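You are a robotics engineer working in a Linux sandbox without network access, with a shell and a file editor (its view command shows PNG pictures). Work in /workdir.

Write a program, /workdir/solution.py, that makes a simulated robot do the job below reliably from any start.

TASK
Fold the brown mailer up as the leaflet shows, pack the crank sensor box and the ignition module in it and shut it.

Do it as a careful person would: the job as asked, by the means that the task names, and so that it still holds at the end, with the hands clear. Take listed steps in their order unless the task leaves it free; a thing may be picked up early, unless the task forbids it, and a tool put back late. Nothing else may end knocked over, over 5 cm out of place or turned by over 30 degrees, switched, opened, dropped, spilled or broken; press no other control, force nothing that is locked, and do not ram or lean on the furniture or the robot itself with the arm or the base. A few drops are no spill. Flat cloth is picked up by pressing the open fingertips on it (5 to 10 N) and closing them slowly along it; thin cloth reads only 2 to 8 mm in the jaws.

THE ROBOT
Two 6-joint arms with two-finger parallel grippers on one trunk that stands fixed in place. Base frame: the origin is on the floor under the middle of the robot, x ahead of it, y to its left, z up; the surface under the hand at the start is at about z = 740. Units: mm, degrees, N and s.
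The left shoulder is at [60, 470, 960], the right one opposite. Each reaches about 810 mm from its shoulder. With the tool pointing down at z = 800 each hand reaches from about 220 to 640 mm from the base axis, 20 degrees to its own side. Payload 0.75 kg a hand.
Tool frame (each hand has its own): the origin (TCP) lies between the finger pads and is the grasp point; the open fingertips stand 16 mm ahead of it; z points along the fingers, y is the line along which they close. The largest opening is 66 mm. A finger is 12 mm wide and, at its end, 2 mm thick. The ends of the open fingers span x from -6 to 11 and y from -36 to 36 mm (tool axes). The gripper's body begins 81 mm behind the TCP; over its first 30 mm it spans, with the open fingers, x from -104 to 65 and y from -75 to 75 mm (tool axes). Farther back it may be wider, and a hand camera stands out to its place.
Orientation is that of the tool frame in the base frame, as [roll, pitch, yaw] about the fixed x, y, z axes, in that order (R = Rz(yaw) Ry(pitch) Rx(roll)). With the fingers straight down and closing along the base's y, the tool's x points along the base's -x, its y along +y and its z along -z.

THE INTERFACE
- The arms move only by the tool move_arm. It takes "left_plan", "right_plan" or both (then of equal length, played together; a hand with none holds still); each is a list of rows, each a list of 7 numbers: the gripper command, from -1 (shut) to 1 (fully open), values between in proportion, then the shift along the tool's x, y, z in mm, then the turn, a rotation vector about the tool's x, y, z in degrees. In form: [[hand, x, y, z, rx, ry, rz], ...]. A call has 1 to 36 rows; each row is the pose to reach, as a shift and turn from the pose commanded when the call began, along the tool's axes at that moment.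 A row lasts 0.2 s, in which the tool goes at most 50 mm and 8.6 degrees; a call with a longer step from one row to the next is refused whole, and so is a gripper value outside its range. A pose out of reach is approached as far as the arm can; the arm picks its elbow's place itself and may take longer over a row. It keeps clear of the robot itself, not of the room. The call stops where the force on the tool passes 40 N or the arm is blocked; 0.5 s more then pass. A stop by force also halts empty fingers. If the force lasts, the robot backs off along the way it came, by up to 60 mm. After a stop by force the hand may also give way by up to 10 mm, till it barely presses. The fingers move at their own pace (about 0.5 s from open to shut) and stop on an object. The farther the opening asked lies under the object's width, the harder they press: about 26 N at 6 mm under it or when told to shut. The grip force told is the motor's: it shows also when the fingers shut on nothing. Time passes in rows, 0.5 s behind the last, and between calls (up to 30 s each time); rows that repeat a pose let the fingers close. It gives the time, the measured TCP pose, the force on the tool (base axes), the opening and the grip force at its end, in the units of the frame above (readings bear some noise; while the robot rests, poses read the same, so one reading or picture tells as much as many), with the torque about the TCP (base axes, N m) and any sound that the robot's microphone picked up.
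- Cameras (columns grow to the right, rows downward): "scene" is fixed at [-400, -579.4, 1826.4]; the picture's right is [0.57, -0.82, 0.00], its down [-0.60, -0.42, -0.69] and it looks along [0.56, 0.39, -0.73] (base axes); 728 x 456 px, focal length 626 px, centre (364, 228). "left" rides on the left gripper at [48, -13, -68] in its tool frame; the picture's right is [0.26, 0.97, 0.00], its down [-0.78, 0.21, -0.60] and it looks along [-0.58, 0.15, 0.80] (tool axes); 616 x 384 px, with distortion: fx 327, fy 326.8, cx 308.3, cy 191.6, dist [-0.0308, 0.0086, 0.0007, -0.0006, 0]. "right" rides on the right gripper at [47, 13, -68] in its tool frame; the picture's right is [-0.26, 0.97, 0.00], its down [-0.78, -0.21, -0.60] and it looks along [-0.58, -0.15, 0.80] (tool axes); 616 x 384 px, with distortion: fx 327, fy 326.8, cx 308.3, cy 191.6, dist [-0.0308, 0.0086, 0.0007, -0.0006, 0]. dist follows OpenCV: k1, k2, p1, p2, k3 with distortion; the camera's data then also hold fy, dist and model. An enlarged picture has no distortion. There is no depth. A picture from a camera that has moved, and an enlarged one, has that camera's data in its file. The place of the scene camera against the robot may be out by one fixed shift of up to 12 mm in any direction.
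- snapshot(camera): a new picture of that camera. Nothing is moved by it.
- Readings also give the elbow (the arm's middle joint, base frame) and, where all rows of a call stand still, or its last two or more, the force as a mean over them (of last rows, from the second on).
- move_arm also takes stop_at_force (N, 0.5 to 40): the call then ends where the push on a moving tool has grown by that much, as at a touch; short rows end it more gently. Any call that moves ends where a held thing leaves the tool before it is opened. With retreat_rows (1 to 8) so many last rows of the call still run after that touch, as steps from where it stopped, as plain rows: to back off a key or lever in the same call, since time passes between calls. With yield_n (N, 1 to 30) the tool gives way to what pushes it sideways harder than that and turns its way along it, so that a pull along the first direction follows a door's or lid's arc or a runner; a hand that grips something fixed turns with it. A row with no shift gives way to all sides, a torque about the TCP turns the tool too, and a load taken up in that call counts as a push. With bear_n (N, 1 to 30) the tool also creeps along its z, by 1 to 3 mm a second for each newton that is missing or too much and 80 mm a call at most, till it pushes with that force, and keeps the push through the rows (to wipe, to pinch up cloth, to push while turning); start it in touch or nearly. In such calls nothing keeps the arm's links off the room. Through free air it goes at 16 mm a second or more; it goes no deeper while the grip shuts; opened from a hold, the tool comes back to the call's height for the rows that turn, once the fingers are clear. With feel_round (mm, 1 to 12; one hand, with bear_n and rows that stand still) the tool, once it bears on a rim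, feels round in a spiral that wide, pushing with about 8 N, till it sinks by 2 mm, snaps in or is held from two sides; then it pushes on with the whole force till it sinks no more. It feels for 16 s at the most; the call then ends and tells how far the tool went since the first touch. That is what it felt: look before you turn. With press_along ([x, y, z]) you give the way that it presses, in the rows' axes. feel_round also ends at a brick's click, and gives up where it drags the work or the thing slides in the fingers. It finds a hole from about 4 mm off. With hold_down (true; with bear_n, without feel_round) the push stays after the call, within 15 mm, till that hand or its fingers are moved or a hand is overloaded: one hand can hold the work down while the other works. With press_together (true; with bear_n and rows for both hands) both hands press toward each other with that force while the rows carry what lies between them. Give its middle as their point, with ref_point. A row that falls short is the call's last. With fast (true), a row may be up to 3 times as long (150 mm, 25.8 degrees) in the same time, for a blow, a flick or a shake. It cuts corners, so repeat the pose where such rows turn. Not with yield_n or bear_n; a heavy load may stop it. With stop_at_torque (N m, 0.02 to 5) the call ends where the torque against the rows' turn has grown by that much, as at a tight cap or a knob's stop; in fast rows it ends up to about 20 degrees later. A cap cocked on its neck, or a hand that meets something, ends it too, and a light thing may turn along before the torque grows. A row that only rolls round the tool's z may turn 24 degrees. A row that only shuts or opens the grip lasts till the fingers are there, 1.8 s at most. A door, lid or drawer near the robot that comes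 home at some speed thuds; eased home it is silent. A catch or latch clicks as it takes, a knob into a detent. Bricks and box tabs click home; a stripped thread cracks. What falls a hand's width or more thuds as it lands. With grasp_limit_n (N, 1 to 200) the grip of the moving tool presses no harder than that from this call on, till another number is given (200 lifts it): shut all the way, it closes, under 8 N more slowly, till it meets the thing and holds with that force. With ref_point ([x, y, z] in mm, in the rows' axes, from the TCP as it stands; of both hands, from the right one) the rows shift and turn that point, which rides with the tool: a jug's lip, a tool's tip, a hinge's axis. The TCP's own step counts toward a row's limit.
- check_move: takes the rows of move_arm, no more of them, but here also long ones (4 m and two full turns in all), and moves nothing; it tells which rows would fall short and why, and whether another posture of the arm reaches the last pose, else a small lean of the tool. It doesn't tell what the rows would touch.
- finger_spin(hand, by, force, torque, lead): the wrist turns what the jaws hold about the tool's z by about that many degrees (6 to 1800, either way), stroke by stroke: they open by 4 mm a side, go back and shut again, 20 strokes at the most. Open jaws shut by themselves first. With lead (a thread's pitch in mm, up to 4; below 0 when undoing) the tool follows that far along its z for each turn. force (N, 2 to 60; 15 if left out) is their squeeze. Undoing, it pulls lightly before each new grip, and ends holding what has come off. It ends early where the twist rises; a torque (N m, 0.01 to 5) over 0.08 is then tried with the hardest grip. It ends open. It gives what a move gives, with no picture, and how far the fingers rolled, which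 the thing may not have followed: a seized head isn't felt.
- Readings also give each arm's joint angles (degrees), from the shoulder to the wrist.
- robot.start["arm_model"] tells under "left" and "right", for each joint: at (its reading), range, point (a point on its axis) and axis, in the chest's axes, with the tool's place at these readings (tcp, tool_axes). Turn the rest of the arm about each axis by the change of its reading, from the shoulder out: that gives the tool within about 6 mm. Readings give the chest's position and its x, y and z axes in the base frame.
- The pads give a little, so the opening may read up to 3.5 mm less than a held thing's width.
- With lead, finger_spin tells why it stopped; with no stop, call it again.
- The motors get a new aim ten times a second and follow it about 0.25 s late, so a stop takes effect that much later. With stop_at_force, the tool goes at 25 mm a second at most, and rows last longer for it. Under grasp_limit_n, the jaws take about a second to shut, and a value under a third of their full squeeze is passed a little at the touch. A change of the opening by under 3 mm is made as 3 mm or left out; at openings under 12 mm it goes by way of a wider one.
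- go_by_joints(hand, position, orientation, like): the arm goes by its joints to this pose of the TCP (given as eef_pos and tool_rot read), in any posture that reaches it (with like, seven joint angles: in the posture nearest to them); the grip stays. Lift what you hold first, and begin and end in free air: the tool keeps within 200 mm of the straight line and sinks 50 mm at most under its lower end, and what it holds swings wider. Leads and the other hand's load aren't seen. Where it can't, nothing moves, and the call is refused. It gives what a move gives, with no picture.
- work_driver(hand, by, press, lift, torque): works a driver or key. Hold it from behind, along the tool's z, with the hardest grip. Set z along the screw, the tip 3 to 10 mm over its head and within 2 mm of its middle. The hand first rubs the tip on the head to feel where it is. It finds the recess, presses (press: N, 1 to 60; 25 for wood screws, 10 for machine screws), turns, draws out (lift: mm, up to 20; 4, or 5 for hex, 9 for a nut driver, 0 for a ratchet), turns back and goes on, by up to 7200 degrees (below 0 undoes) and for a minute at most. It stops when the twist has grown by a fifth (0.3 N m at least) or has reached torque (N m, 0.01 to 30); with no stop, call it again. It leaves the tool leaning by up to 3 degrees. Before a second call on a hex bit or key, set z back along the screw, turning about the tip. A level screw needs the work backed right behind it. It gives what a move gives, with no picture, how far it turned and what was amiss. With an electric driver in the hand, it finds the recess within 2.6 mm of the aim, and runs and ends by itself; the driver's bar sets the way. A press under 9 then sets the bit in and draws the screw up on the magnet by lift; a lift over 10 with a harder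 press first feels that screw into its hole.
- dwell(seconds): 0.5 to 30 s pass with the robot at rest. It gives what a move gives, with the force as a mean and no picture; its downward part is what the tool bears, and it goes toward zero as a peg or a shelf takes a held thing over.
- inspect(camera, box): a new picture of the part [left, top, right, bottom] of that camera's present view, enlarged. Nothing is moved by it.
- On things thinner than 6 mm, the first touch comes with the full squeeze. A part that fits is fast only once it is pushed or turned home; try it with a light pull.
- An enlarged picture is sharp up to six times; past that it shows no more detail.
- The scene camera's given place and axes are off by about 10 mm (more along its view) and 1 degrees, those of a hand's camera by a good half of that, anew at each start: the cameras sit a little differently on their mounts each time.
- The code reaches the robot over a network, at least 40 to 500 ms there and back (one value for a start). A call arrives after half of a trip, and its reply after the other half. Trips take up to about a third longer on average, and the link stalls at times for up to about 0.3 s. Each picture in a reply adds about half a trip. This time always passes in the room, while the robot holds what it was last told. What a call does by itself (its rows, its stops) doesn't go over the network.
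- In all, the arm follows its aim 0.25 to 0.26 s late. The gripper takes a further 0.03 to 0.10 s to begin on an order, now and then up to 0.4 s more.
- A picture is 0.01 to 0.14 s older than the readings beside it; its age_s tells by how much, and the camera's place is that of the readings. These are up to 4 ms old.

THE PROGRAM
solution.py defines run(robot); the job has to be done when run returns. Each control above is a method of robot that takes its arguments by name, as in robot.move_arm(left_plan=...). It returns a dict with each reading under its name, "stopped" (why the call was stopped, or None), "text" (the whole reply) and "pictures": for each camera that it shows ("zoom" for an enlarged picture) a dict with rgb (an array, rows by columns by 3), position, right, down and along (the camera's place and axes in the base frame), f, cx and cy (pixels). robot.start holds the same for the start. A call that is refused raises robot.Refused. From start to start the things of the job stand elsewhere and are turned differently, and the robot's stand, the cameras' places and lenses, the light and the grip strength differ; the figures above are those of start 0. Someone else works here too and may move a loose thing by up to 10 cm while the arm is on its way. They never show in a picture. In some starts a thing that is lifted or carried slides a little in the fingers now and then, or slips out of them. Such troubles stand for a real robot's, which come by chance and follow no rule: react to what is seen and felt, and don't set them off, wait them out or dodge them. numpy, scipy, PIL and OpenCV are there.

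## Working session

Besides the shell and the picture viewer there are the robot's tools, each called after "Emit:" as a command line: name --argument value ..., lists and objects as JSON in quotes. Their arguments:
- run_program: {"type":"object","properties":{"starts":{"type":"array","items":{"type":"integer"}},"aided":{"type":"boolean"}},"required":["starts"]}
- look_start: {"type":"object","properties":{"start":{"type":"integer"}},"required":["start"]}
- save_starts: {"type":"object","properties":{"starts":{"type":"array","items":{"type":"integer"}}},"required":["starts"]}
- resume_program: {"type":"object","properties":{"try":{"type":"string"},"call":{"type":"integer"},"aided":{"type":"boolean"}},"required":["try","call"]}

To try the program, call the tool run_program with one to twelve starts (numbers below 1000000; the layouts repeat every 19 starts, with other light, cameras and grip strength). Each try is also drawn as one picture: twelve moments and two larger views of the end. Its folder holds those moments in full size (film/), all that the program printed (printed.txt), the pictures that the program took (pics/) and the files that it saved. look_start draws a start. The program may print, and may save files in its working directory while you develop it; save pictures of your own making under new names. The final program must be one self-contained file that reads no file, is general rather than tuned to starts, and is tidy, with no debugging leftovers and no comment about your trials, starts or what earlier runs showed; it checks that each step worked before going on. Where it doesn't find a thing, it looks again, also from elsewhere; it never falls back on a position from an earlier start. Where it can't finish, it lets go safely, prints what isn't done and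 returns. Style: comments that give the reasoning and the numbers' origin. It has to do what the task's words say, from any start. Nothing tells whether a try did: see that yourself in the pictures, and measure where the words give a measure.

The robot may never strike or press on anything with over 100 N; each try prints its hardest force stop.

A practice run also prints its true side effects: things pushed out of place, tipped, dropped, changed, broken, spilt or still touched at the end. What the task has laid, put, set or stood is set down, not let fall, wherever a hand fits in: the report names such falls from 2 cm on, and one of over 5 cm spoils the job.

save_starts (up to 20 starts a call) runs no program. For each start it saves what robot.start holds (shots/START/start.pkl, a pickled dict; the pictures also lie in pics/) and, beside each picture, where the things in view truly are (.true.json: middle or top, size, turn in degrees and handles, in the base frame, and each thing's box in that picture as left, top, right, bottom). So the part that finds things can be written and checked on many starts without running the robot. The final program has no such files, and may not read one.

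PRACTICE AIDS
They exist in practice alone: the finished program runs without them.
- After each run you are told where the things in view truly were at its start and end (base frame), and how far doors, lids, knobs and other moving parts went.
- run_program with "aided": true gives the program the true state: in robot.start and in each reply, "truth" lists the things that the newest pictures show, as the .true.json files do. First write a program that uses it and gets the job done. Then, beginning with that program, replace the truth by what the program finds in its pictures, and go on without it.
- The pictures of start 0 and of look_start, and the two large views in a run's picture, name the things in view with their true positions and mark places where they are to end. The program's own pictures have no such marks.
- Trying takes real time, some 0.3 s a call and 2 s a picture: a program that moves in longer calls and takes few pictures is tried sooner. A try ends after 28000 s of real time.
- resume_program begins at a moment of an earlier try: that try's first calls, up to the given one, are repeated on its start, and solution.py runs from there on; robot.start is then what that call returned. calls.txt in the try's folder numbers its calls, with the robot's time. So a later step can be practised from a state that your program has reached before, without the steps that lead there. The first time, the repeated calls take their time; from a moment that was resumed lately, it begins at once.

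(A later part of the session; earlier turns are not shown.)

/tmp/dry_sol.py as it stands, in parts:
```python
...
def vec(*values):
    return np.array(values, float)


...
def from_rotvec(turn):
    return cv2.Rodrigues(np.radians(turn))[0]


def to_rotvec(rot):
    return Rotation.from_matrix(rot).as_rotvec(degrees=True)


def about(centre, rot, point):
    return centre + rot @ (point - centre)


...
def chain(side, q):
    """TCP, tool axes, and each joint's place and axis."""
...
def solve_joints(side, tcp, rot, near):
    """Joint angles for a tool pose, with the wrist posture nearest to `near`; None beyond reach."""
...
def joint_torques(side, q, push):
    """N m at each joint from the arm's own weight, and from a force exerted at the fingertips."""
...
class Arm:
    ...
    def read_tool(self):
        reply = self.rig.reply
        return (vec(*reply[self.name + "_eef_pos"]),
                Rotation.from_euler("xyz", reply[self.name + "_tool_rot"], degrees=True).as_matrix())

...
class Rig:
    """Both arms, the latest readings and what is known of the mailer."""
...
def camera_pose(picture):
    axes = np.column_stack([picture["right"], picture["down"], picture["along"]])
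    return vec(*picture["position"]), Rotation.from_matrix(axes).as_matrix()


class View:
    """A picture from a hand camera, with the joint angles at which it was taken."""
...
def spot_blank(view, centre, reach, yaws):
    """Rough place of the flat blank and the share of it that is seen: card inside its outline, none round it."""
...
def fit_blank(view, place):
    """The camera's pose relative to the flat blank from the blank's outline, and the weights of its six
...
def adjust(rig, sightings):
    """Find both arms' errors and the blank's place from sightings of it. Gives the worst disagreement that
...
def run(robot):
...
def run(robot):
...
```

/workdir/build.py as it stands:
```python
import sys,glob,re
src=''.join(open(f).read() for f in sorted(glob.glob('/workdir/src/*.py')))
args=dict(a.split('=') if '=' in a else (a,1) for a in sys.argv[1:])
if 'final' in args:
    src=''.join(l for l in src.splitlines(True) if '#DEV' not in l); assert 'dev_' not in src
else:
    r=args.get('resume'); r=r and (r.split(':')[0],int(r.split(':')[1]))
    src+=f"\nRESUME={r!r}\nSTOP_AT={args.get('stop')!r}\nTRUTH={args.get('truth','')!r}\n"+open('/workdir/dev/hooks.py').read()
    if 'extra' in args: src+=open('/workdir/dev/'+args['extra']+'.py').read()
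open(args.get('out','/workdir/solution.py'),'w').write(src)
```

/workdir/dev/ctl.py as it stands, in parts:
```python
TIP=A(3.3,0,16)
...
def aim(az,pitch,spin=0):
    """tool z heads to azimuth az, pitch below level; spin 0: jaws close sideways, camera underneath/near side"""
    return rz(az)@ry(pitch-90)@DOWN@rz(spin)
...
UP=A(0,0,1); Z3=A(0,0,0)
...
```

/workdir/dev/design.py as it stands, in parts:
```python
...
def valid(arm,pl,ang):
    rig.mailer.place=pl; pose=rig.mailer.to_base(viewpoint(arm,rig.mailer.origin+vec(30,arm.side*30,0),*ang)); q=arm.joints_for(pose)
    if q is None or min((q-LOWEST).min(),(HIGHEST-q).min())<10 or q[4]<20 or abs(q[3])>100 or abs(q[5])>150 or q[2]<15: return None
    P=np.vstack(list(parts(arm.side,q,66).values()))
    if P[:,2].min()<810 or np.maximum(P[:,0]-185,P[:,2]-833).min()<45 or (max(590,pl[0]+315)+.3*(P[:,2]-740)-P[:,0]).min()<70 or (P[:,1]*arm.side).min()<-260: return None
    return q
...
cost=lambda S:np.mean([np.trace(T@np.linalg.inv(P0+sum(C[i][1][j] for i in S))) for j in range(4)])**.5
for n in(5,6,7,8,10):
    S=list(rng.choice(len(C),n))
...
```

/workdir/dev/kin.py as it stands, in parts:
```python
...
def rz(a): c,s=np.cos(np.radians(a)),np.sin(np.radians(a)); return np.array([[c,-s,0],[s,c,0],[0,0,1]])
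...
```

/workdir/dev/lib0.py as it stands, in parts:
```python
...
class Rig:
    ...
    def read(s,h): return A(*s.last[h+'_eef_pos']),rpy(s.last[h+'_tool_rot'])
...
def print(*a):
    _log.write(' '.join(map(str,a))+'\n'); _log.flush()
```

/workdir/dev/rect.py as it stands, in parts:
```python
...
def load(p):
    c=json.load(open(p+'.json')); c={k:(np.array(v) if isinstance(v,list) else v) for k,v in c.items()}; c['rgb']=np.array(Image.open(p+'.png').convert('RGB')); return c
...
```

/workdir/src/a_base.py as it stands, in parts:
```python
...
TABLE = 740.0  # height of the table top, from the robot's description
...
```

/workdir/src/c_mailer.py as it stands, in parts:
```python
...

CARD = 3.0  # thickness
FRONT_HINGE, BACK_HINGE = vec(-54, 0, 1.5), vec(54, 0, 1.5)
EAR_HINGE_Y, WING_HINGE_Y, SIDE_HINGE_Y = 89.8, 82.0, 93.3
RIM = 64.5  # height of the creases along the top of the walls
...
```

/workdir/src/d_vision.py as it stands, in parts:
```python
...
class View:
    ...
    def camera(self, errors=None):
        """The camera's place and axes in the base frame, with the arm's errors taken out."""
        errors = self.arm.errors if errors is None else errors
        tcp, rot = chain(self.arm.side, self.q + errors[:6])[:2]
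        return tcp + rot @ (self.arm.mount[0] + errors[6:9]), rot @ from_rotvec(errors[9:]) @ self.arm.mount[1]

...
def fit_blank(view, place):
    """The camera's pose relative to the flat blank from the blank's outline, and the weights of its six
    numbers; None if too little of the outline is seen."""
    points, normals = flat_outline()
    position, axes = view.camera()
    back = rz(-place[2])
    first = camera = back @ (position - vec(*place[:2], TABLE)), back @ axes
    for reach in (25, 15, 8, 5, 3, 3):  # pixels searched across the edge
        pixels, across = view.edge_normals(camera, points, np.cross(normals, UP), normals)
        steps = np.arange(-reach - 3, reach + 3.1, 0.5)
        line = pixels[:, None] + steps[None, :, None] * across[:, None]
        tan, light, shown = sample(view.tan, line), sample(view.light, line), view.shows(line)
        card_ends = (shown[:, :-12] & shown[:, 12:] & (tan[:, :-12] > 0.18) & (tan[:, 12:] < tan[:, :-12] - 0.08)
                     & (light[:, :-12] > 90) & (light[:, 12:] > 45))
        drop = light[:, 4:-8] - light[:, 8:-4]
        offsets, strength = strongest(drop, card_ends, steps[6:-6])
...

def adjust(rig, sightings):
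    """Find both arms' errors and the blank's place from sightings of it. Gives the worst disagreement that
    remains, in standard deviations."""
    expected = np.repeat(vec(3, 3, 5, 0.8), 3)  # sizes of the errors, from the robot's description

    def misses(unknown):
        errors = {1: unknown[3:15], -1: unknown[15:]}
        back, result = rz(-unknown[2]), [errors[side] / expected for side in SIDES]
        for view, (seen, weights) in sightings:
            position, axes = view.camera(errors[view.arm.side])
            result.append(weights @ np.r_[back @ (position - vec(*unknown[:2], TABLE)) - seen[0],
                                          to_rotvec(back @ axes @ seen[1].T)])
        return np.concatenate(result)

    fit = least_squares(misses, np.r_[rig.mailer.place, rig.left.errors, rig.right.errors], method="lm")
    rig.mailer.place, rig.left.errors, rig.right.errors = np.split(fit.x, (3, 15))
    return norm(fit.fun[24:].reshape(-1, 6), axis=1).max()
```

```bash
cd /workdir; cat > dev/t_cal.py <<'E'
import sys,glob,pickle,subprocess,os,time
subprocess.run(['python3','/workdir/build.py','out=/tmp/dry_sol.py']); os.chdir('/tmp/dry')
exec(open('/tmp/dry_sol.py').read())
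np.set_printoptions(precision=2)
dev_view=lambda v:None
R=[]
def dev_flat(view,camera,seen,misses): R.append((len(misses),np.sqrt(np.mean(np.minimum(misses**2,2)))))
for run in('004_start12','004_start31'):
    class Rob: start=pickle.load(open('/workdir/shots/12/start.pkl','rb'))
    rig=Rig(Rob); rig.mailer.place=vec(320,0,0); S=[]; R.clear()
    for arm in rig.arms.values():
        for i,f in enumerate(sorted(glob.glob(f'/workdir/runs/{run}/{arm.name}??.pkl'))):
            d=pickle.load(open(f,'rb')); rig.reply=d['last']
            if i==0:
                tcp,rot=arm.read_tool(); p,a=camera_pose(d['pic']); arm.mount=rot.T@(p-tcp),rot.T@a
            v=View(arm,d['pic']); t=time.time()
            place,share=spot_blank(v,rig.mailer.place,*((60,rig.mailer.place[2]+np.arange(-9,10,3)) if S else (240,np.arange(-60,61,3)))); t1=time.time()
            fit=fit_blank(v,place)
            if fit:
                if not S: rig.mailer.place=place
                S.append((v,fit)); t2=time.time(); w=adjust(rig,S) if i<3 or i==17 else 0
            if run[-1]=='2' and i<6: print(arm.name,i,place,round(share,2),fit and R[-1],rig.mailer.place,round(w,1),[round(x,2) for x in(t1-t,t2-t1,time.time()-t2)])
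    print(run,len(S),np.mean(R,0),'worst',round(w,1),rig.mailer.place,'\n',rig.left.errors,'\n',rig.right.errors)
E
python3 dev/t_cal.py
```

```text
left 0 [344. -52.   0.] 0.62 (193, np.float64(0.5101339966059586)) [346.47 -58.9    1.2 ] 0.0 [0.13, 0.06, 0.02]
left 1 [358.47 -58.9    1.2 ] 0.54 (158, np.float64(0.44186266157706144)) [352.44 -57.31   3.04] 0.6 [0.02, 0.06, 0.03]
left 2 [352.44 -57.31   3.04] 0.8 (249, np.float64(0.4375995926258391)) [351.63 -57.71   3.1 ] 0.8 [0.02, 0.06, 0.04]
left 3 [351.63 -57.71   3.1 ] 0.72 (223, np.float64(0.4684448483626283)) [351.63 -57.71   3.1 ] 0 [0.02, 0.06, 0.0]
left 4 [351.63 -57.71   3.1 ] 0.59 (145, np.float64(0.3820546754122784)) [351.63 -57.71   3.1 ] 0 [0.02, 0.06, 0.0]
left 5 [351.63 -61.71   3.1 ] 0.65 (185, np.float64(0.3546941001941741)) [351.63 -57.71   3.1 ] 0 [0.02, 0.06, 0.0]
right 0 [327.47 -61.24  -0.01] 0.46 (175, np.float64(0.4950523277521518)) [353.99 -55.89   3.27] 1.4 [0.02, 0.06, 0.32]
right 1 [353.99  -3.89   3.27] 0.71 (227, np.float64(0.48595215540355025)) [353.71 -55.94   3.23] 1.4 [0.02, 0.07, 0.34]
right 2 [353.71 -55.94   3.23] 0.54 (143, np.float64(0.5964883502337683)) [353.77 -55.94   3.24] 1.4 [0.02, 0.07, 0.27]
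right 3 [349.77 -55.94   3.24] 0.64 (186, np.float64(0.4752754711022076)) [353.77 -55.94   3.24] 0 [0.02, 0.07, 0.0]
right 4 [353.77 -55.94   3.24] 0.55 (168, np.float64(0.5506159937872221)) [353.77 -55.94   3.24] 0 [0.03, 0.07, 0.0]
right 5 [357.77 -51.94   3.24] 0.67 (200, np.float64(0.42748094741453896)) [353.77 -55.94   3.24] 0 [0.03, 0.07, 0.0]
004_start12 36 [165.5    0.46] worst 2.3 [354.1  -57.6    3.42] 
 [-0.18  0.34 -0.56 -0.02 -0.7   1.94  2.14  0.43 -2.94 -0.07  0.53 -0.16] 
 [  0.67   0.79  -0.81  -2.19  -1.03  -1.57   6.26   0.93 -11.12  -0.11  -0.52  -0.1 ]
004_start31 36 [161.47   0.44] worst 1.8 [353.06 -58.13   3.44] 
 [-0.06  0.34 -0.49  0.02 -0.69  2.54  1.05 -0.13 -2.36  0.04 -0.07 -0.18] 
 [  0.75   0.74  -0.64  -2.05  -1.09  -1.88 -13.45  -6.74   7.51  -0.17   0.29  -0.06]
```

```bash
cd /workdir; cat >> dev/t_cal.py <<'E'
    LOW,WORK=pickle.load(open('/tmp/dry/low.pkl','rb')); TRUE=vec(349,-57.7,3.05)
    def solve(S,fixed,sag=False):
        ex=np.repeat(vec(3,3,5,.8),3)
        def err(u,side,q):
            e=(u[3:15] if side>0 else u[15:27]).copy(); e[:6]+=u[27:]*joint_torques(side,q,ZERO)[0]; return e
        def m(u):
            o=[u[3:15]/ex,u[15:27]/ex,(u[:3]-TRUE)/(0.1 if fixed else 100),u[27:]/(1 if sag else 1e-4)]; b=rz(-u[2])
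            for v,(seen,W) in S:
                p,a=v.camera(err(u,v.arm.side,v.q)); o.append(W@np.r_[b@(p-vec(*u[:2],740))-seen[0],to_rotvec(b@a@seen[1].T)])
            return np.concatenate(o)
        r=least_squares(m,np.r_[TRUE,np.zeros(30)],method='lm'); u=r.x
        tips=np.array([rz(-u[2])@((lambda p,R:p+R@TIP)(*chain(k,q+err(u,k,q)[:6])[:2])-vec(*u[:2],740)) for k,t,q in WORK[::20]])
        return u,r.cost,tips
    D={1:vec(.24,.02,-.06,.02,-.78,1.83),-1:vec(1.14,.15,-.03,-2.1,-1.17,-.88)}
    ref=np.array([rz(-TRUE[2])@((lambda p,R:p+R@TIP)(*chain(k,q+D[k])[:2])-vec(*TRUE[:2],740)) for k,t,q in WORK[::20]]); K=np.array([k for k,t,q in WORK[::20]])
    for fixed,sag in((1,0),(0,0),(0,1)):
        u,c,t=solve(S,fixed,sag); d=t-ref; print('  fixed',fixed,'sag',sag,f'cost {c:.0f}',u[:3],u[3:9],u[15:21],u[27:] if sag else '','\n      tip L',d[K>0].mean(0),d[K>0].std(0),'R',d[K<0].mean(0),d[K<0].std(0))
E
sed -i 's/if run\[-1\]==.2. and i<6/if 0/' dev/t_cal.py; python3 dev/t_cal.py
python3 - <<'E'
p='/workdir/src/d_vision.py'; s=open(p).read()
s=s.replace("""    for reach in (25, 15, 8, 5, 3, 3):  # pixels""","""    points = points - CARD * UP * (((camera[0] - points) * normals).sum(1) > 0)[:, None]  # cut faces in view
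    for reach in (25, 15, 8, 5, 3, 3):  # pixels""")
open(p,'w').write(s)
E
echo NEAR EDGES LOW; python3 dev/t_cal.py
```

```text
004_start12 36 [165.5    0.46] worst 2.3 [354.1  -57.6    3.42] 
 [-0.18  0.34 -0.56 -0.02 -0.7   1.94  2.14  0.43 -2.94 -0.07  0.53 -0.16] 
 [  0.67   0.79  -0.81  -2.19  -1.03  -1.57   6.26   0.93 -11.12  -0.11  -0.52  -0.1 ]
  fixed 1 sag 0 cost 53 [349.08 -57.71   3.26] [ 0.22  0.07 -0.11 -0.   -0.79  2.14] [ 1.12  0.26 -0.14 -2.14 -1.16 -1.06]  
      tip L [ 0.73 -0.19 -0.19] [0.22 0.18 0.03] R [ 0.1  -0.21 -0.48] [0.21 0.26 0.09]
  fixed 0 sag 0 cost 30 [354.1  -57.6    3.42] [-0.18  0.34 -0.56 -0.02 -0.7   1.94] [ 0.67  0.79 -0.81 -2.19 -1.03 -1.57]  
      tip L [ 0.34  0.91 -0.61] [0.3  0.39 0.29] R [-0.39 -2.07 -1.99] [0.58 1.18 0.5 ]
  fixed 0 sag 1 cost 28 [354.84 -57.84   3.39] [-0.23  0.66 -0.93 -0.03 -0.68  1.86] [ 0.6   0.97 -1.04 -2.21 -1.04 -1.59] [ 0.   -0.03  0.06 -0.06  0.13  0.48] 
      tip L [ 0.73  0.95 -0.89] [0.59 0.6  0.38] R [-0.16 -2.05 -1.78] [0.6  1.27 0.46]
004_start31 36 [161.47   0.44] worst 1.8 [353.06 -58.13   3.44] 
 [-0.06  0.34 -0.49  0.02 -0.69  2.54  1.05 -0.13 -2.36  0.04 -0.07 -0.18] 
 [  0.75   0.74  -0.64  -2.05  -1.09  -1.88 -13.45  -6.74   7.51  -0.17   0.29  -0.06]
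  fixed 1 sag 0 cost 50 [349.06 -57.72   3.26] [ 0.24  0.09 -0.07  0.04 -0.77  2.64] [ 1.14  0.36 -0.18 -2.02 -1.16 -1.42]  
      tip L [ 0.42 -0.1  -0.52] [0.22 0.26 0.08] R [ 0.11  0.01 -1.06] [0.23 0.26 0.16]
  fixed 0 sag 0 cost 33 [353.06 -58.13   3.44] [-0.06  0.34 -0.49  0.02 -0.69  2.54] [ 0.75  0.74 -0.64 -2.05 -1.09 -1.88]  
      tip L [ 0.28  0.88 -0.85] [0.4  0.25 0.26] R [-0.35 -1.34 -2.26] [0.56 1.01 0.38]
  fixed 0 sag 1 cost 32 [354.1  -58.25   3.43] [-0.14  0.67 -0.74  0.02 -0.66  2.45] [ 0.65  0.98 -0.82 -2.06 -1.07 -1.96] [-0.   -0.03  0.02 -0.19 -0.02  0.44] 
      tip L [ 0.45  1.02 -1.16] [0.53 0.38 0.35] R [-0.21 -1.46 -2.  ] [0.63 1.13 0.35]
NEAR EDGES LOW
004_start12 36 [163.94   0.5 ] worst 2.6 [354.14 -57.79   3.34] 
 [-0.19  0.27 -0.4  -0.01 -0.82  1.83  2.76  0.85 -3.02 -0.01  0.45 -0.16] 
 [  0.58   0.58  -0.54  -2.11  -1.17  -1.63   7.36   0.9  -10.71  -0.16  -0.65  -0.1 ]
  fixed 1 sag 0 cost 56 [349.07 -57.71   3.22] [ 0.21 -0.02  0.08  0.01 -0.92  2.07] [ 1.04  0.06  0.12 -2.06 -1.3  -1.15]  
      tip L [ 0.14  0.33 -0.2 ] [0.36 0.21 0.28] R [ 0.1  -1.    0.07] [0.41 0.27 0.25]
  fixed 0 sag 0 cost 35 [354.14 -57.79   3.34] [-0.19  0.27 -0.4  -0.01 -0.82  1.83] [ 0.58  0.58 -0.54 -2.11 -1.17 -1.63]  
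      tip L [-0.35  1.54 -0.65] [0.14 0.44 0.17] R [-0.38 -2.74 -1.4 ] [0.6  1.09 0.28]
  fixed 0 sag 1 cost 33 [355.02 -57.95   3.32] [-0.25  0.61 -0.73 -0.02 -0.79  1.74] [ 0.49  0.8  -0.76 -2.12 -1.17 -1.68] [-0.   -0.03  0.04 -0.1   0.03  0.2 ] 
      tip L [-0.08  1.6  -0.94] [0.25 0.63 0.2 ] R [-0.2  -2.79 -1.16] [0.6  1.19 0.22]
004_start31 36 [160.53   0.47] worst 2.5 [352.99 -58.38   3.36] 
 [-0.04  0.27 -0.34  0.04 -0.81  2.45  1.71  0.24 -2.51  0.09 -0.14 -0.19] 
 [  0.66   0.62  -0.43  -1.98  -1.2   -1.92 -12.5   -6.71   7.56  -0.21   0.16  -0.06]
  fixed 1 sag 0 cost 53 [349.06 -57.72   3.23] [ 0.23  0.01  0.11  0.05 -0.89  2.58] [ 1.06  0.27 -0.01 -1.95 -1.28 -1.49]  
      tip L [-0.17  0.35 -0.53] [0.27 0.26 0.24] R [ 0.19 -0.65 -1.02] [0.36 0.28 0.27]
  fixed 0 sag 0 cost 38 [352.99 -58.38   3.36] [-0.04  0.27 -0.34  0.04 -0.81  2.45] [ 0.66  0.62 -0.43 -1.98 -1.2  -1.92]  
      tip L [-0.39  1.45 -0.88] [0.21 0.24 0.12] R [-0.22 -1.84 -2.12] [0.6  0.93 0.3 ]
  fixed 0 sag 1 cost 37 [354.12 -58.39   3.35] [-0.14  0.6  -0.54  0.03 -0.77  2.36] [ 0.56  0.88 -0.6  -1.97 -1.17 -2.02] [ 0.   -0.03  0.01 -0.22 -0.12  0.12] 
      tip L [-0.35  1.59 -1.18] [0.22 0.35 0.15] R [-0.13 -2.03 -1.9 ] [0.65 1.07 0.23]
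```

```bash
cd /workdir; python3 - <<'E'
s=open('dev/t_cal.py').read(); s=s[:s.index("    LOW,WORK")]
s+='''    TRUE=vec(349,-57.7,3.05); ex=np.repeat(vec(3,3,5,.8),3); M0={k:a.mount for k,a in rig.arms.items()}
    OPT={'none':[],'dz':[0],'scale':[1],'scale+dz':[0,1],'base y':[3,6],'base xyz':[2,3,4,5,6,7],'tilt':[8,9,10,11],'j3':[12,13],'upper':[14],'fore':[15],'links':[14,15,16],'all':list(range(17))}
    def cam(v,e,x):
        k=v.arm.side; p,R,pl,ax=chain(k,v.q+e[:6]); j=0 if k>0 else 1
        up=pl[2]-pl[0]; fo=pl[3]-pl[2]; p=p+x[14]*up/norm(up)+x[15]*fo/norm(fo)+x[16]*np.cross(ax[1],up)/norm(up)
        T=from_rotvec(up/norm(up)*x[12+j]*.2); p=about(pl[0],T,p); R=T@R
        T=from_rotvec(vec(x[8+2*j],x[9+2*j],0)*.2); p=about(pl[0],T,p)+x[2+3*j:5+3*j]; R=T@R
        return p+R@(M0[k][0]+e[6:9]),R@from_rotvec(e[9:])@M0[k][1]
    for name,idx in OPT.items():
        o=''
        for fixed in(1,0):
            def m(u):
                x=np.zeros(17); x[idx]=u[27:]
                o=[u[3:15]/ex,u[15:27]/ex,(u[:3]-TRUE)/(0.3 if fixed else 100),u[27:]/5]; b=rz(-u[2])
                for v,(seen,W) in S:
                    p,a=cam(v,u[3:15] if v.arm.side>0 else u[15:27],x); o.append(W@np.r_[b@(p-vec(*u[:2],740+x[0]))/(1+x[1]/500)-seen[0],to_rotvec(b@a@seen[1].T)])
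                return np.concatenate(o)
            r=least_squares(m,np.r_[TRUE,np.zeros(24+len(idx))],method='lm'); o+=f' | {r.cost:.0f} {r.x[:3]-TRUE} {r.x[27:]}'
        print('  ',name,o)
'''
open('dev/t_cal2.py','w').write(s)
E
python3 dev/t_cal2.py
```

```text
004_start12 36 [163.94   0.5 ] worst 2.6 [354.14 -57.79   3.34] 
 [-0.19  0.27 -0.4  -0.01 -0.82  1.83  2.76  0.85 -3.02 -0.01  0.45 -0.16] 
 [  0.58   0.58  -0.54  -2.11  -1.17  -1.63   7.36   0.9  -10.71  -0.16  -0.65  -0.1 ]
   none  | 52 [ 0.59 -0.02  0.31] [] | 35 [ 5.14 -0.09  0.29] []
   dz  | 52 [ 0.58 -0.02  0.3 ] [0.58] | 35 [ 5.17 -0.06  0.3 ] [-0.3]
   scale  | 50 [ 0.54 -0.04  0.31] [-2.76] | 34 [ 4.96 -0.15  0.29] [-1.03]
   scale+dz  | 50 [ 0.53 -0.04  0.31] [ 0.26 -2.72] | 34 [ 4.99 -0.11  0.3 ] [-0.38 -1.08]
   base y  | 52 [ 0.59 -0.    0.3 ] [0.15 0.1 ] | 33 [ 5.69 -0.12  0.27] [-1.38  1.38]
   base xyz  | 34 [ 0.04 -0.01  0.08] [-3.84 -0.59 -1.91 -6.81  2.23  0.63] | 32 [5.87 0.03 0.25] [ 0.12 -1.49 -1.97 -0.13  1.49  0.71]
   tilt  | 40 [ 0.32 -0.07  0.23] [-0.42 -1.67 -1.41 -1.36] | 32 [ 4.2  -0.58  0.2 ] [-1.49 -1.33 -0.58 -0.96]
   j3  | 50 [ 0.54 -0.02  0.3 ] [ 0.6  -1.74] | 34 [ 5.   -0.17  0.28] [ 0.01 -0.8 ]
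   upper  | 52 [ 0.61 -0.02  0.31] [0.44] | 32 [ 5.85 -0.21  0.29] [1.93]
   fore  | 50 [0.48 0.03 0.31] [-1.11] | 34 [ 5.73 -0.33  0.27] [0.69]
   links  | 50 [0.5  0.03 0.32] [ 0.59 -1.15  0.17] | 31 [ 6.61 -0.5   0.26] [2.02 0.84 0.43]
   all  | 29 [ 0.03 -0.01  0.05] [ 0.79 -1.68 -3.5   0.13 -1.54 -5.02  2.17  0.74 -1.04 -0.93 -1.14 -0.68 -0.09  0.46  1.05 -0.03  0.3 ] | 28 [ 5.76 -0.97  0.13] [ 0.38 -0.21  0.1   0.21 -1.42 -0.11 -0.21  1.03 -1.11 -0.84 -1.07 -0.55 -0.06  0.38  1.97  0.91  0.34]
004_start31 36 [160.53   0.47] worst 2.5 [352.99 -58.38   3.36] 
 [-0.04  0.27 -0.34  0.04 -0.81  2.45  1.71  0.24 -2.51  0.09 -0.14 -0.19] 
 [  0.66   0.62  -0.43  -1.98  -1.2   -1.92 -12.5   -6.71   7.56  -0.21   0.16  -0.06]
   none  | 49 [ 0.44 -0.11  0.32] [] | 38 [ 3.99 -0.68  0.31] []
   dz  | 49 [ 0.44 -0.12  0.32] [0.51] | 38 [ 3.99 -0.68  0.31] [-0.01]
   scale  | 49 [ 0.43 -0.11  0.33] [-0.72] | 38 [ 4.08 -0.64  0.3 ] [0.57]
   scale+dz  | 49 [ 0.43 -0.12  0.32] [ 0.43 -0.63] | 38 [ 4.08 -0.65  0.3 ] [0.05 0.58]
   base y  | 48 [ 0.48 -0.01  0.28] [0.04 1.46] | 35 [ 4.72 -0.66  0.28] [-1.8   1.81]
   base xyz  | 36 [ 0.03 -0.01  0.09] [-3.04 -0.54 -1.69 -5.62  3.39 -0.49] | 35 [ 4.78 -0.71  0.24] [ 0.1  -2.02 -1.71 -0.11  2.03 -0.44]
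   tilt  | 44 [ 0.29 -0.11  0.29] [-0.13 -1.1  -0.16 -1.5 ] | 37 [ 3.91 -0.78  0.27] [-1.21 -0.81  0.61 -1.19]
   j3  | 49 [ 0.44 -0.11  0.33] [ 0.18 -0.26] | 38 [ 4.11 -0.73  0.3 ] [-0.34  0.26]
   upper  | 49 [ 0.46 -0.11  0.33] [0.33] | 37 [ 4.53 -0.74  0.3 ] [1.47]
   fore  | 48 [ 0.38 -0.08  0.33] [-0.66] | 37 [ 4.85 -1.    0.28] [0.97]
   links  | 48 [ 0.39 -0.08  0.33] [ 0.4  -0.68  0.21] | 35 [ 5.57 -1.12  0.27] [1.61 1.11 0.38]
   all  | 34 [ 0.03 -0.01  0.07] [ 1.13 -0.9  -2.96 -0.55 -1.09 -4.66  3.47 -0.04 -0.62 -0.36 -0.11 -0.98 -0.29  1.05  0.35 -0.28  0.37] | 33 [ 5.2  -1.19  0.17] [ 0.75  0.43  0.08 -0.88 -0.97 -0.09  0.89  0.21 -0.68 -0.29 -0.03 -0.87 -0.27  0.95  1.17  0.57  0.42]
```

```bash
cd /workdir; grep -h "edge tip" runs/0[34]*/log.txt | cut -c1-90 | sort | uniq | head; grep -h "^hold" runs/0[34]*/log.txt | cut -c1-110 | awk '!s[$3$4$5$6$7]++' | head -20;  grep -h "^right lid wing" runs/0[23]*/log.txt | cut -c1-150 | uniq | head -3
```

```text
  edge tip=[   0.  -221.9    1. ] F=[ -1. -10.  -0.] w=66.0 B[0 1 1]/1/0 BW=80 FW=70 LBE=-
  edge tip=[   0.2 -222.2    0.8] F=[ -2. -11.   0.] w=66.0 B[0 0 2]/0/0 LBE=-8 LFE=-12 LL
  edge tip=[  -0.5 -222.1    0.8] F=[ -1. -10.  -0.] w=66.0 B[0 0 1]/-0/0 BW=77 FW=78 LBE=
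  edge tip=[  -0.9 -221.9    0.3] F=[ -4. -10.   1.] w=66.0 B[0 0 1]/-0/0 BW=89 FW=83 LBE=
  edge tip=[  -1.  -221.9    0.2] F=[ -1. -10.  -0.] w=66.0 B[0 1 1]/-0/0 BW=87 FW=88 LBE=
  edge tip=[  -1.1 -221.6    0.5] F=[-2. -9. -0.] w=66.0 B[0 1 1]/-0/0 BW=90 FW=84 LBE=60 
  edge tip=[  -1.4 -221.9    0.3] F=[-2. -9. -0.] w=66.0 B[0 0 1]/-0/0 BW=86 FW=88 LBE=90 
  edge tip=[  -1.6 -222.6    0.4] F=[ -4. -11.  -1.] w=66.0 B[-1 -1  1]/0/0 BW=93 FW=88 LB
  edge tip=[  1.2 221.3   0.7] F=[-1. 11. -1.] w=66.0 B[-1 -1  1]/-0/0 BW=88 FW=88 LBE=88 
  edge tip=[  1.5 222.    0.8] F=[-0. 10. -1.] w=66.0 B[ 0 -1  1]/-0/0 BW=88 FW=88 LBE=88 
hold      t=13 | L [175.6  28.6   5.9] e=[ 0.6 -1.4  0.9] F=[ 4. -6. 21.] w=66 B[0 1 2]/-0/0
hold      t=46 | L [-89.    0.7   2.4] e=[-1.   0.7 -2.6] F=[ 1. -4. 14.] w=66 B[0 2 2]/-0/0 RLW=17
hold      t=69 | L [-21.9  77.4   6.7] e=[ 0.1 -0.6  1.7] F=[-0. -0. 23.] w=51 B[0 0 1]/0/0 FW=25 L=1 RLW=19 T
hold      t=113 | L [  0.1 152.1   6.2] e=[0.1 0.1 1.2] F=[-0. -1. 30.] w=66 B[1 0 2]/-0/0 LLW=-1 RLW=18
hold      t=12 | L [175.1  28.8   5.9] e=[ 0.1 -1.2  0.9] F=[ 2. -4. 24.] w=66 B[0 0 2]/-0/0
hold      t=45 | L [-87.3   0.6   2.4] e=[ 0.7  0.6 -2.6] F=[ 2. -5. 14.] w=66 B[0 1 2]/-0/0 RLW=16
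hold      t=67 | L [-22.   76.2   6.9] e=[ 0.  -1.8  1.9] F=[ 0.  1. 24.] w=51 B[0 0 1]/0/0 FW=26 L=1 RLW=17 T
hold      t=108 | L [  0.9 151.5   6.2] e=[ 0.9 -0.5  1.2] F=[ 0. -1. 27.] w=66 B[0 0 2]/-0/0 LLW=-1 RLW=17
hold      t=12 | L [174.5  28.9   6. ] e=[-0.5 -1.1  1. ] F=[ 1. -3. 22.] w=66 B[-1  1  2]/-0/0
hold      t=45 | L [-87.9   3.    2.6] e=[ 0.1  3.  -2.4] F=[-1.  3. 13.] w=66 B[0 1 2]/-0/0 RLW=17
hold      t=68 | L [-29.5  74.6   6.7] e=[ 2.5 -1.4  1.7] F=[ 1.  0. 22.] w=30 B[0 0 1]/0/0 FW=26 LOW=1 L=1 RL
hold      t=115 | L [  1.9 151.4   6.4] e=[ 1.9 -0.6  1.4] F=[ 2. -2. 28.] w=66 B[ 0 -1  2]/-0/0 RLW=17
hold      t=212 | L [-2.3 35.9  3.3] e=[ 1.7  1.9 -1.7] F=[ 1. -2. 22.] w=20 B[0 0 1]/1/0 BW=80 FW=70 LBE=-4 L
hold      t=250 | L [  0.3 152.1   5.8] e=[0.3 0.1 0.8] F=[ 1. -3. 28.] w=66 B[0 1 2]/1/0 BW=80 FW=70 LBE=-4 L
hold      t=116 | L [  1.7 150.3   6.2] e=[ 1.7 -1.7  1.2] F=[ 2. -6. 22.] w=66 B[ 0 -2  2]/-0/0 BW=51
hold      t=211 | L [-3.5 33.5  3.3] e=[ 0.5 -0.5 -1.7] F=[ 4. -2. 20.] w=20 B[-1 -1  1]/0/0 BW=93 FW=88 LBE=-
hold      t=252 | L [  1.6 150.8   6.6] e=[ 1.6 -1.2  1.6] F=[ 3. -5. 24.] w=66 B[-1 -2  2]/0/0 BW=93 LBE=-36 
hold      t=116 | L [  1.8 151.4   6.1] e=[ 1.8 -0.6  1.1] F=[ 2. -4. 28.] w=66 B[ 0 -1  2]/-0/0 BW=51
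hold      t=222 | R [   0.2 -151.8    6.1] e=[0.2 0.2 1.1] F=[ 2.  1. 26.] w=65 B[0 1 2]/-0/0 FW=85 LBE=-36 LF
hold      t=280 | L [-2.2 38.1  3.5] e=[ 1.8  0.1 -1.5] F=[ 2. -0. 24.] w=0 B[0 0 1]/-0/0 BW=77 FW=78 LBE=-26 
right lid wing pitch 82 push 12 down 4  [r60.9 z-0.4 c0.0 x-0.9 F0,6] [r50.8 z0.3 c0.2 x-1.5 F13,1] [r50.6 z1.6 c1.6 x-1.3 F11,-1] [r50.7 z1.6 c1.6 x-
right lid wing pitch 82 push 8 down 4  [r62.4 z-0.2 c0.0 x-1.5 F3,6] [r50.9 z-0.0 c0.0 x-1.7 F8,5] [r50.6 z1.7 c1.8 x-1.6 F8,-2] [r50.7 z1.7 c1.8 x-1.
right lid wing pitch 65 push 12 down 4  [r60.4 z0.0 c0.1 x-1.3 F1,6] [r50.6 z0.2 c0.0 x-0.7 F13,5] [r50.5 z0.3 c0.3 x-0.7 F9,-2] [r50.5 z0.3 c0.3 x-0.
```

```bash
cd /workdir; python3 - <<'E'
s=open('dev/t_cal.py').read(); s=s[:s.index("    def solve(")]
s+='''    D={1:vec(.24,.02,-.06,.02,-.78,1.83),-1:vec(1.14,.15,-.03,-2.1,-1.17,-.88)}
    def qat(k,p,R): return solve_joints(k,rz(TRUE[2])@p+vec(*TRUE[:2],740)-R@TIP,R,USUAL_POSTURE)-D[k]
    tip=lambda k,q:(lambda p,R:p+R@TIP)(*chain(k,q)[:2])
    def solve(S,fixed=0,touch=(),mount=None,pri=(3,3,5,.8)):
        ex=np.repeat(vec(*pri),3) if len(pri)==4 else np.r_[pri,5,5,5,.8,.8,.8]; E=lambda u,k:u[3:15] if k>0 else u[15:27]; Q=[(k,qat(k,vec(p[0],k*p[1],3),aim(0,90))) for k in SIDES for p in touch]
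        def m(u):
            o=[u[3:15]/ex,u[15:27]/ex,(u[:3]-TRUE)/(0.1 if fixed else 100)]; b=rz(-u[2])
            for v,(seen,W) in S:
                p,a=v.camera(E(u,v.arm.side)); o.append(W@np.r_[b@(p-vec(*u[:2],740))-seen[0],to_rotvec(b@a@seen[1].T)])
            o.append([(tip(k,q+E(u,k)[:6])[2]-743)/.3 for k,q in Q])
            if mount is not None: o+=[(E(u,k)-E(mount,k))[6:9]/.3 for k in SIDES]
            return np.concatenate(o)
        r=least_squares(m,np.r_[TRUE,np.zeros(24)],method='lm'); u=r.x
        return u,r.cost,np.array([rz(-u[2])@(tip(k,q+E(u,k)[:6])-vec(*u[:2],740)) for k,t,q in WORK[::20]])
    ref=np.array([rz(-TRUE[2])@(tip(k,q+D[k])-vec(*TRUE[:2],740)) for k,t,q in WORK[::20]]); K=np.array([k for k,t,q in WORK[::20]])
    u0=solve(S,1)[0]
    for name,kw in dict(fixed=dict(fixed=1),free={},touch=dict(touch=[(0,150)]),touch2=dict(touch=[(0,193),(0,0)]),mount=dict(mount=u0),prior=dict(pri=(1,.3,.3,2,2,3)),both=dict(pri=(1,.3,.3,2,2,3),touch=[(0,150)])).items():
        u,c,t=solve(S,**kw); d=t-ref; print('  ',name,f'cost {c:.0f}',u[:3]-TRUE,'tip L',d[K>0].mean(0),d[K>0].std(0),'R',d[K<0].mean(0),d[K<0].std(0))
'''
s=s.replace("    print(run,len(S)","    if 0: print(run,len(S)")
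open('dev/t_cal3.py','w').write(s)
E
python3 dev/t_cal3.py
```

```text
   fixed cost 56 [ 0.07 -0.01  0.17] tip L [ 0.14  0.33 -0.2 ] [0.36 0.21 0.28] R [ 0.1  -1.    0.07] [0.41 0.27 0.25]
   free cost 35 [ 5.14 -0.09  0.29] tip L [-0.35  1.54 -0.65] [0.14 0.44 0.17] R [-0.38 -2.74 -1.4 ] [0.6  1.09 0.28]
   touch cost 37 [ 4.66 -0.26  0.27] tip L [-0.47  1.65 -0.04] [0.18 0.39 0.19] R [-0.42 -2.69 -0.16] [0.62 0.95 0.17]
   touch2 cost 37 [ 4.62 -0.27  0.27] tip L [-0.48  1.66  0.01] [0.18 0.38 0.19] R [-0.42 -2.69 -0.03] [0.63 0.93 0.16]
   mount cost 37 [4.47 0.08 0.31] tip L [ 0.07  1.16 -0.79] [0.15 0.35 0.15] R [-0.25 -2.61 -1.22] [0.57 1.02 0.25]
   prior cost 38 [ 4.36 -0.28  0.28] tip L [-0.45  1.6  -0.18] [0.23 0.35 0.21] R [-0.37 -2.56 -0.54] [0.62 0.93 0.18]
   both cost 39 [ 4.27 -0.32  0.27] tip L [-0.49  1.64  0.01] [0.24 0.35 0.22] R [-0.39 -2.58 -0.07] [0.63 0.89 0.16]
   fixed cost 53 [ 0.06 -0.02  0.18] tip L [-0.17  0.35 -0.53] [0.27 0.26 0.24] R [ 0.19 -0.65 -1.02] [0.36 0.28 0.27]
   free cost 38 [ 3.99 -0.68  0.31] tip L [-0.39  1.45 -0.88] [0.21 0.24 0.12] R [-0.22 -1.84 -2.12] [0.6  0.93 0.3 ]
   touch cost 42 [ 3.28 -0.96  0.27] tip L [-0.54  1.6  -0.06] [0.2  0.19 0.13] R [-0.27 -1.74 -0.26] [0.62 0.72 0.19]
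   touch2 cost 43 [ 3.21 -0.99  0.26] tip L [-0.56  1.62  0.01] [0.2  0.19 0.14] R [-0.27 -1.73 -0.06] [0.63 0.7  0.2 ]
   mount cost 40 [ 3.34 -0.51  0.31] tip L [-0.04  1.08 -1.08] [0.26 0.2  0.13] R [-0.08 -1.73 -1.88] [0.57 0.85 0.27]
   prior cost 42 [ 3.28 -0.86  0.29] tip L [-0.49  1.51 -0.43] [0.23 0.19 0.14] R [-0.2  -1.68 -1.29] [0.61 0.78 0.24]
   both cost 43 [ 3.08 -0.96  0.27] tip L [-0.57  1.6  -0.03] [0.22 0.18 0.16] R [-0.25 -1.7  -0.2 ] [0.62 0.69 0.21]
```

```bash
cd /workdir; python3 - <<'E'
p='/workdir/src/d_vision.py'; s=open(p).read()
s=s.replace("""    points = points - CARD * UP * (((camera[0] - points) * normals).sum(1) > 0)[:, None]  # cut faces in view\n""","")
s=s.replace('''def adjust(rig, sightings):
    """Find both arms' errors and the blank's place from sightings of it. Gives the worst disagreement that
    remains, in standard deviations."""''','''def adjust(rig, sightings, touches):
    """Find both arms' errors and the blank's place from sightings of it and from the joint angles at which
    fingertips touched it. Gives the worst disagreement of a sighting, in standard deviations."""''')
s=s.replace("""        return np.concatenate(result)
""","""        for side, q in touches:
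            tcp, rot = chain(side, q + errors[side][:6])[:2]
            result.append([((tcp + rot @ TIP)[2] - TABLE - PRESSED_CARD) / 0.3])
        return np.concatenate(result)
""")
s=s.replace("fit.fun[24:].reshape(-1, 6)","fit.fun[24:24 + 6 * len(sightings)].reshape(-1, 6)")
open(p,'w').write(s)
p='/workdir/src/c_mailer.py'; s=open(p).read()
s=s.replace("CARD = 3.0  # thickness\n","CARD = 3.0  # thickness\nPRESSED_CARD = 2.5  # the height read where a fingertip pad presses on it with 12 N\n")
open(p,'w').write(s)
E
sed -i 's/^    if q is None or min((q-LOWEST)/    if (pose.rot@SIGHT)[2]>-.64 or q is None or min((q-LOWEST)/' dev/design.py; sed -i 's/for n in(5,6,7,8,10)/for n in(6,7,8)/' dev/design.py; python3 dev/design.py
```

```text
6 1.11 [(-120, 40, 120, 280), (-110, 50, -90, 240), (-90, 30, 150, 300), (-50, 60, 90, 260), (-10, 60, -30, 320), (0, 40, 150, 320)]
7 1.01 [(-120, 40, 120, 280), (-120, 60, -90, 220), (-120, 60, 0, 300), (-90, 30, 150, 300), (-10, 60, -30, 320), (-10, 60, 0, 300), (0, 40, 150, 320)]
8 0.94 [(-120, 40, 120, 280), (-120, 60, -90, 220), (-120, 60, 0, 300), (-100, 30, -150, 280), (-30, 40, 120, 320), (-10, 60, -30, 320), (-10, 60, 0, 300), (0, 40, 150, 320)]
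```

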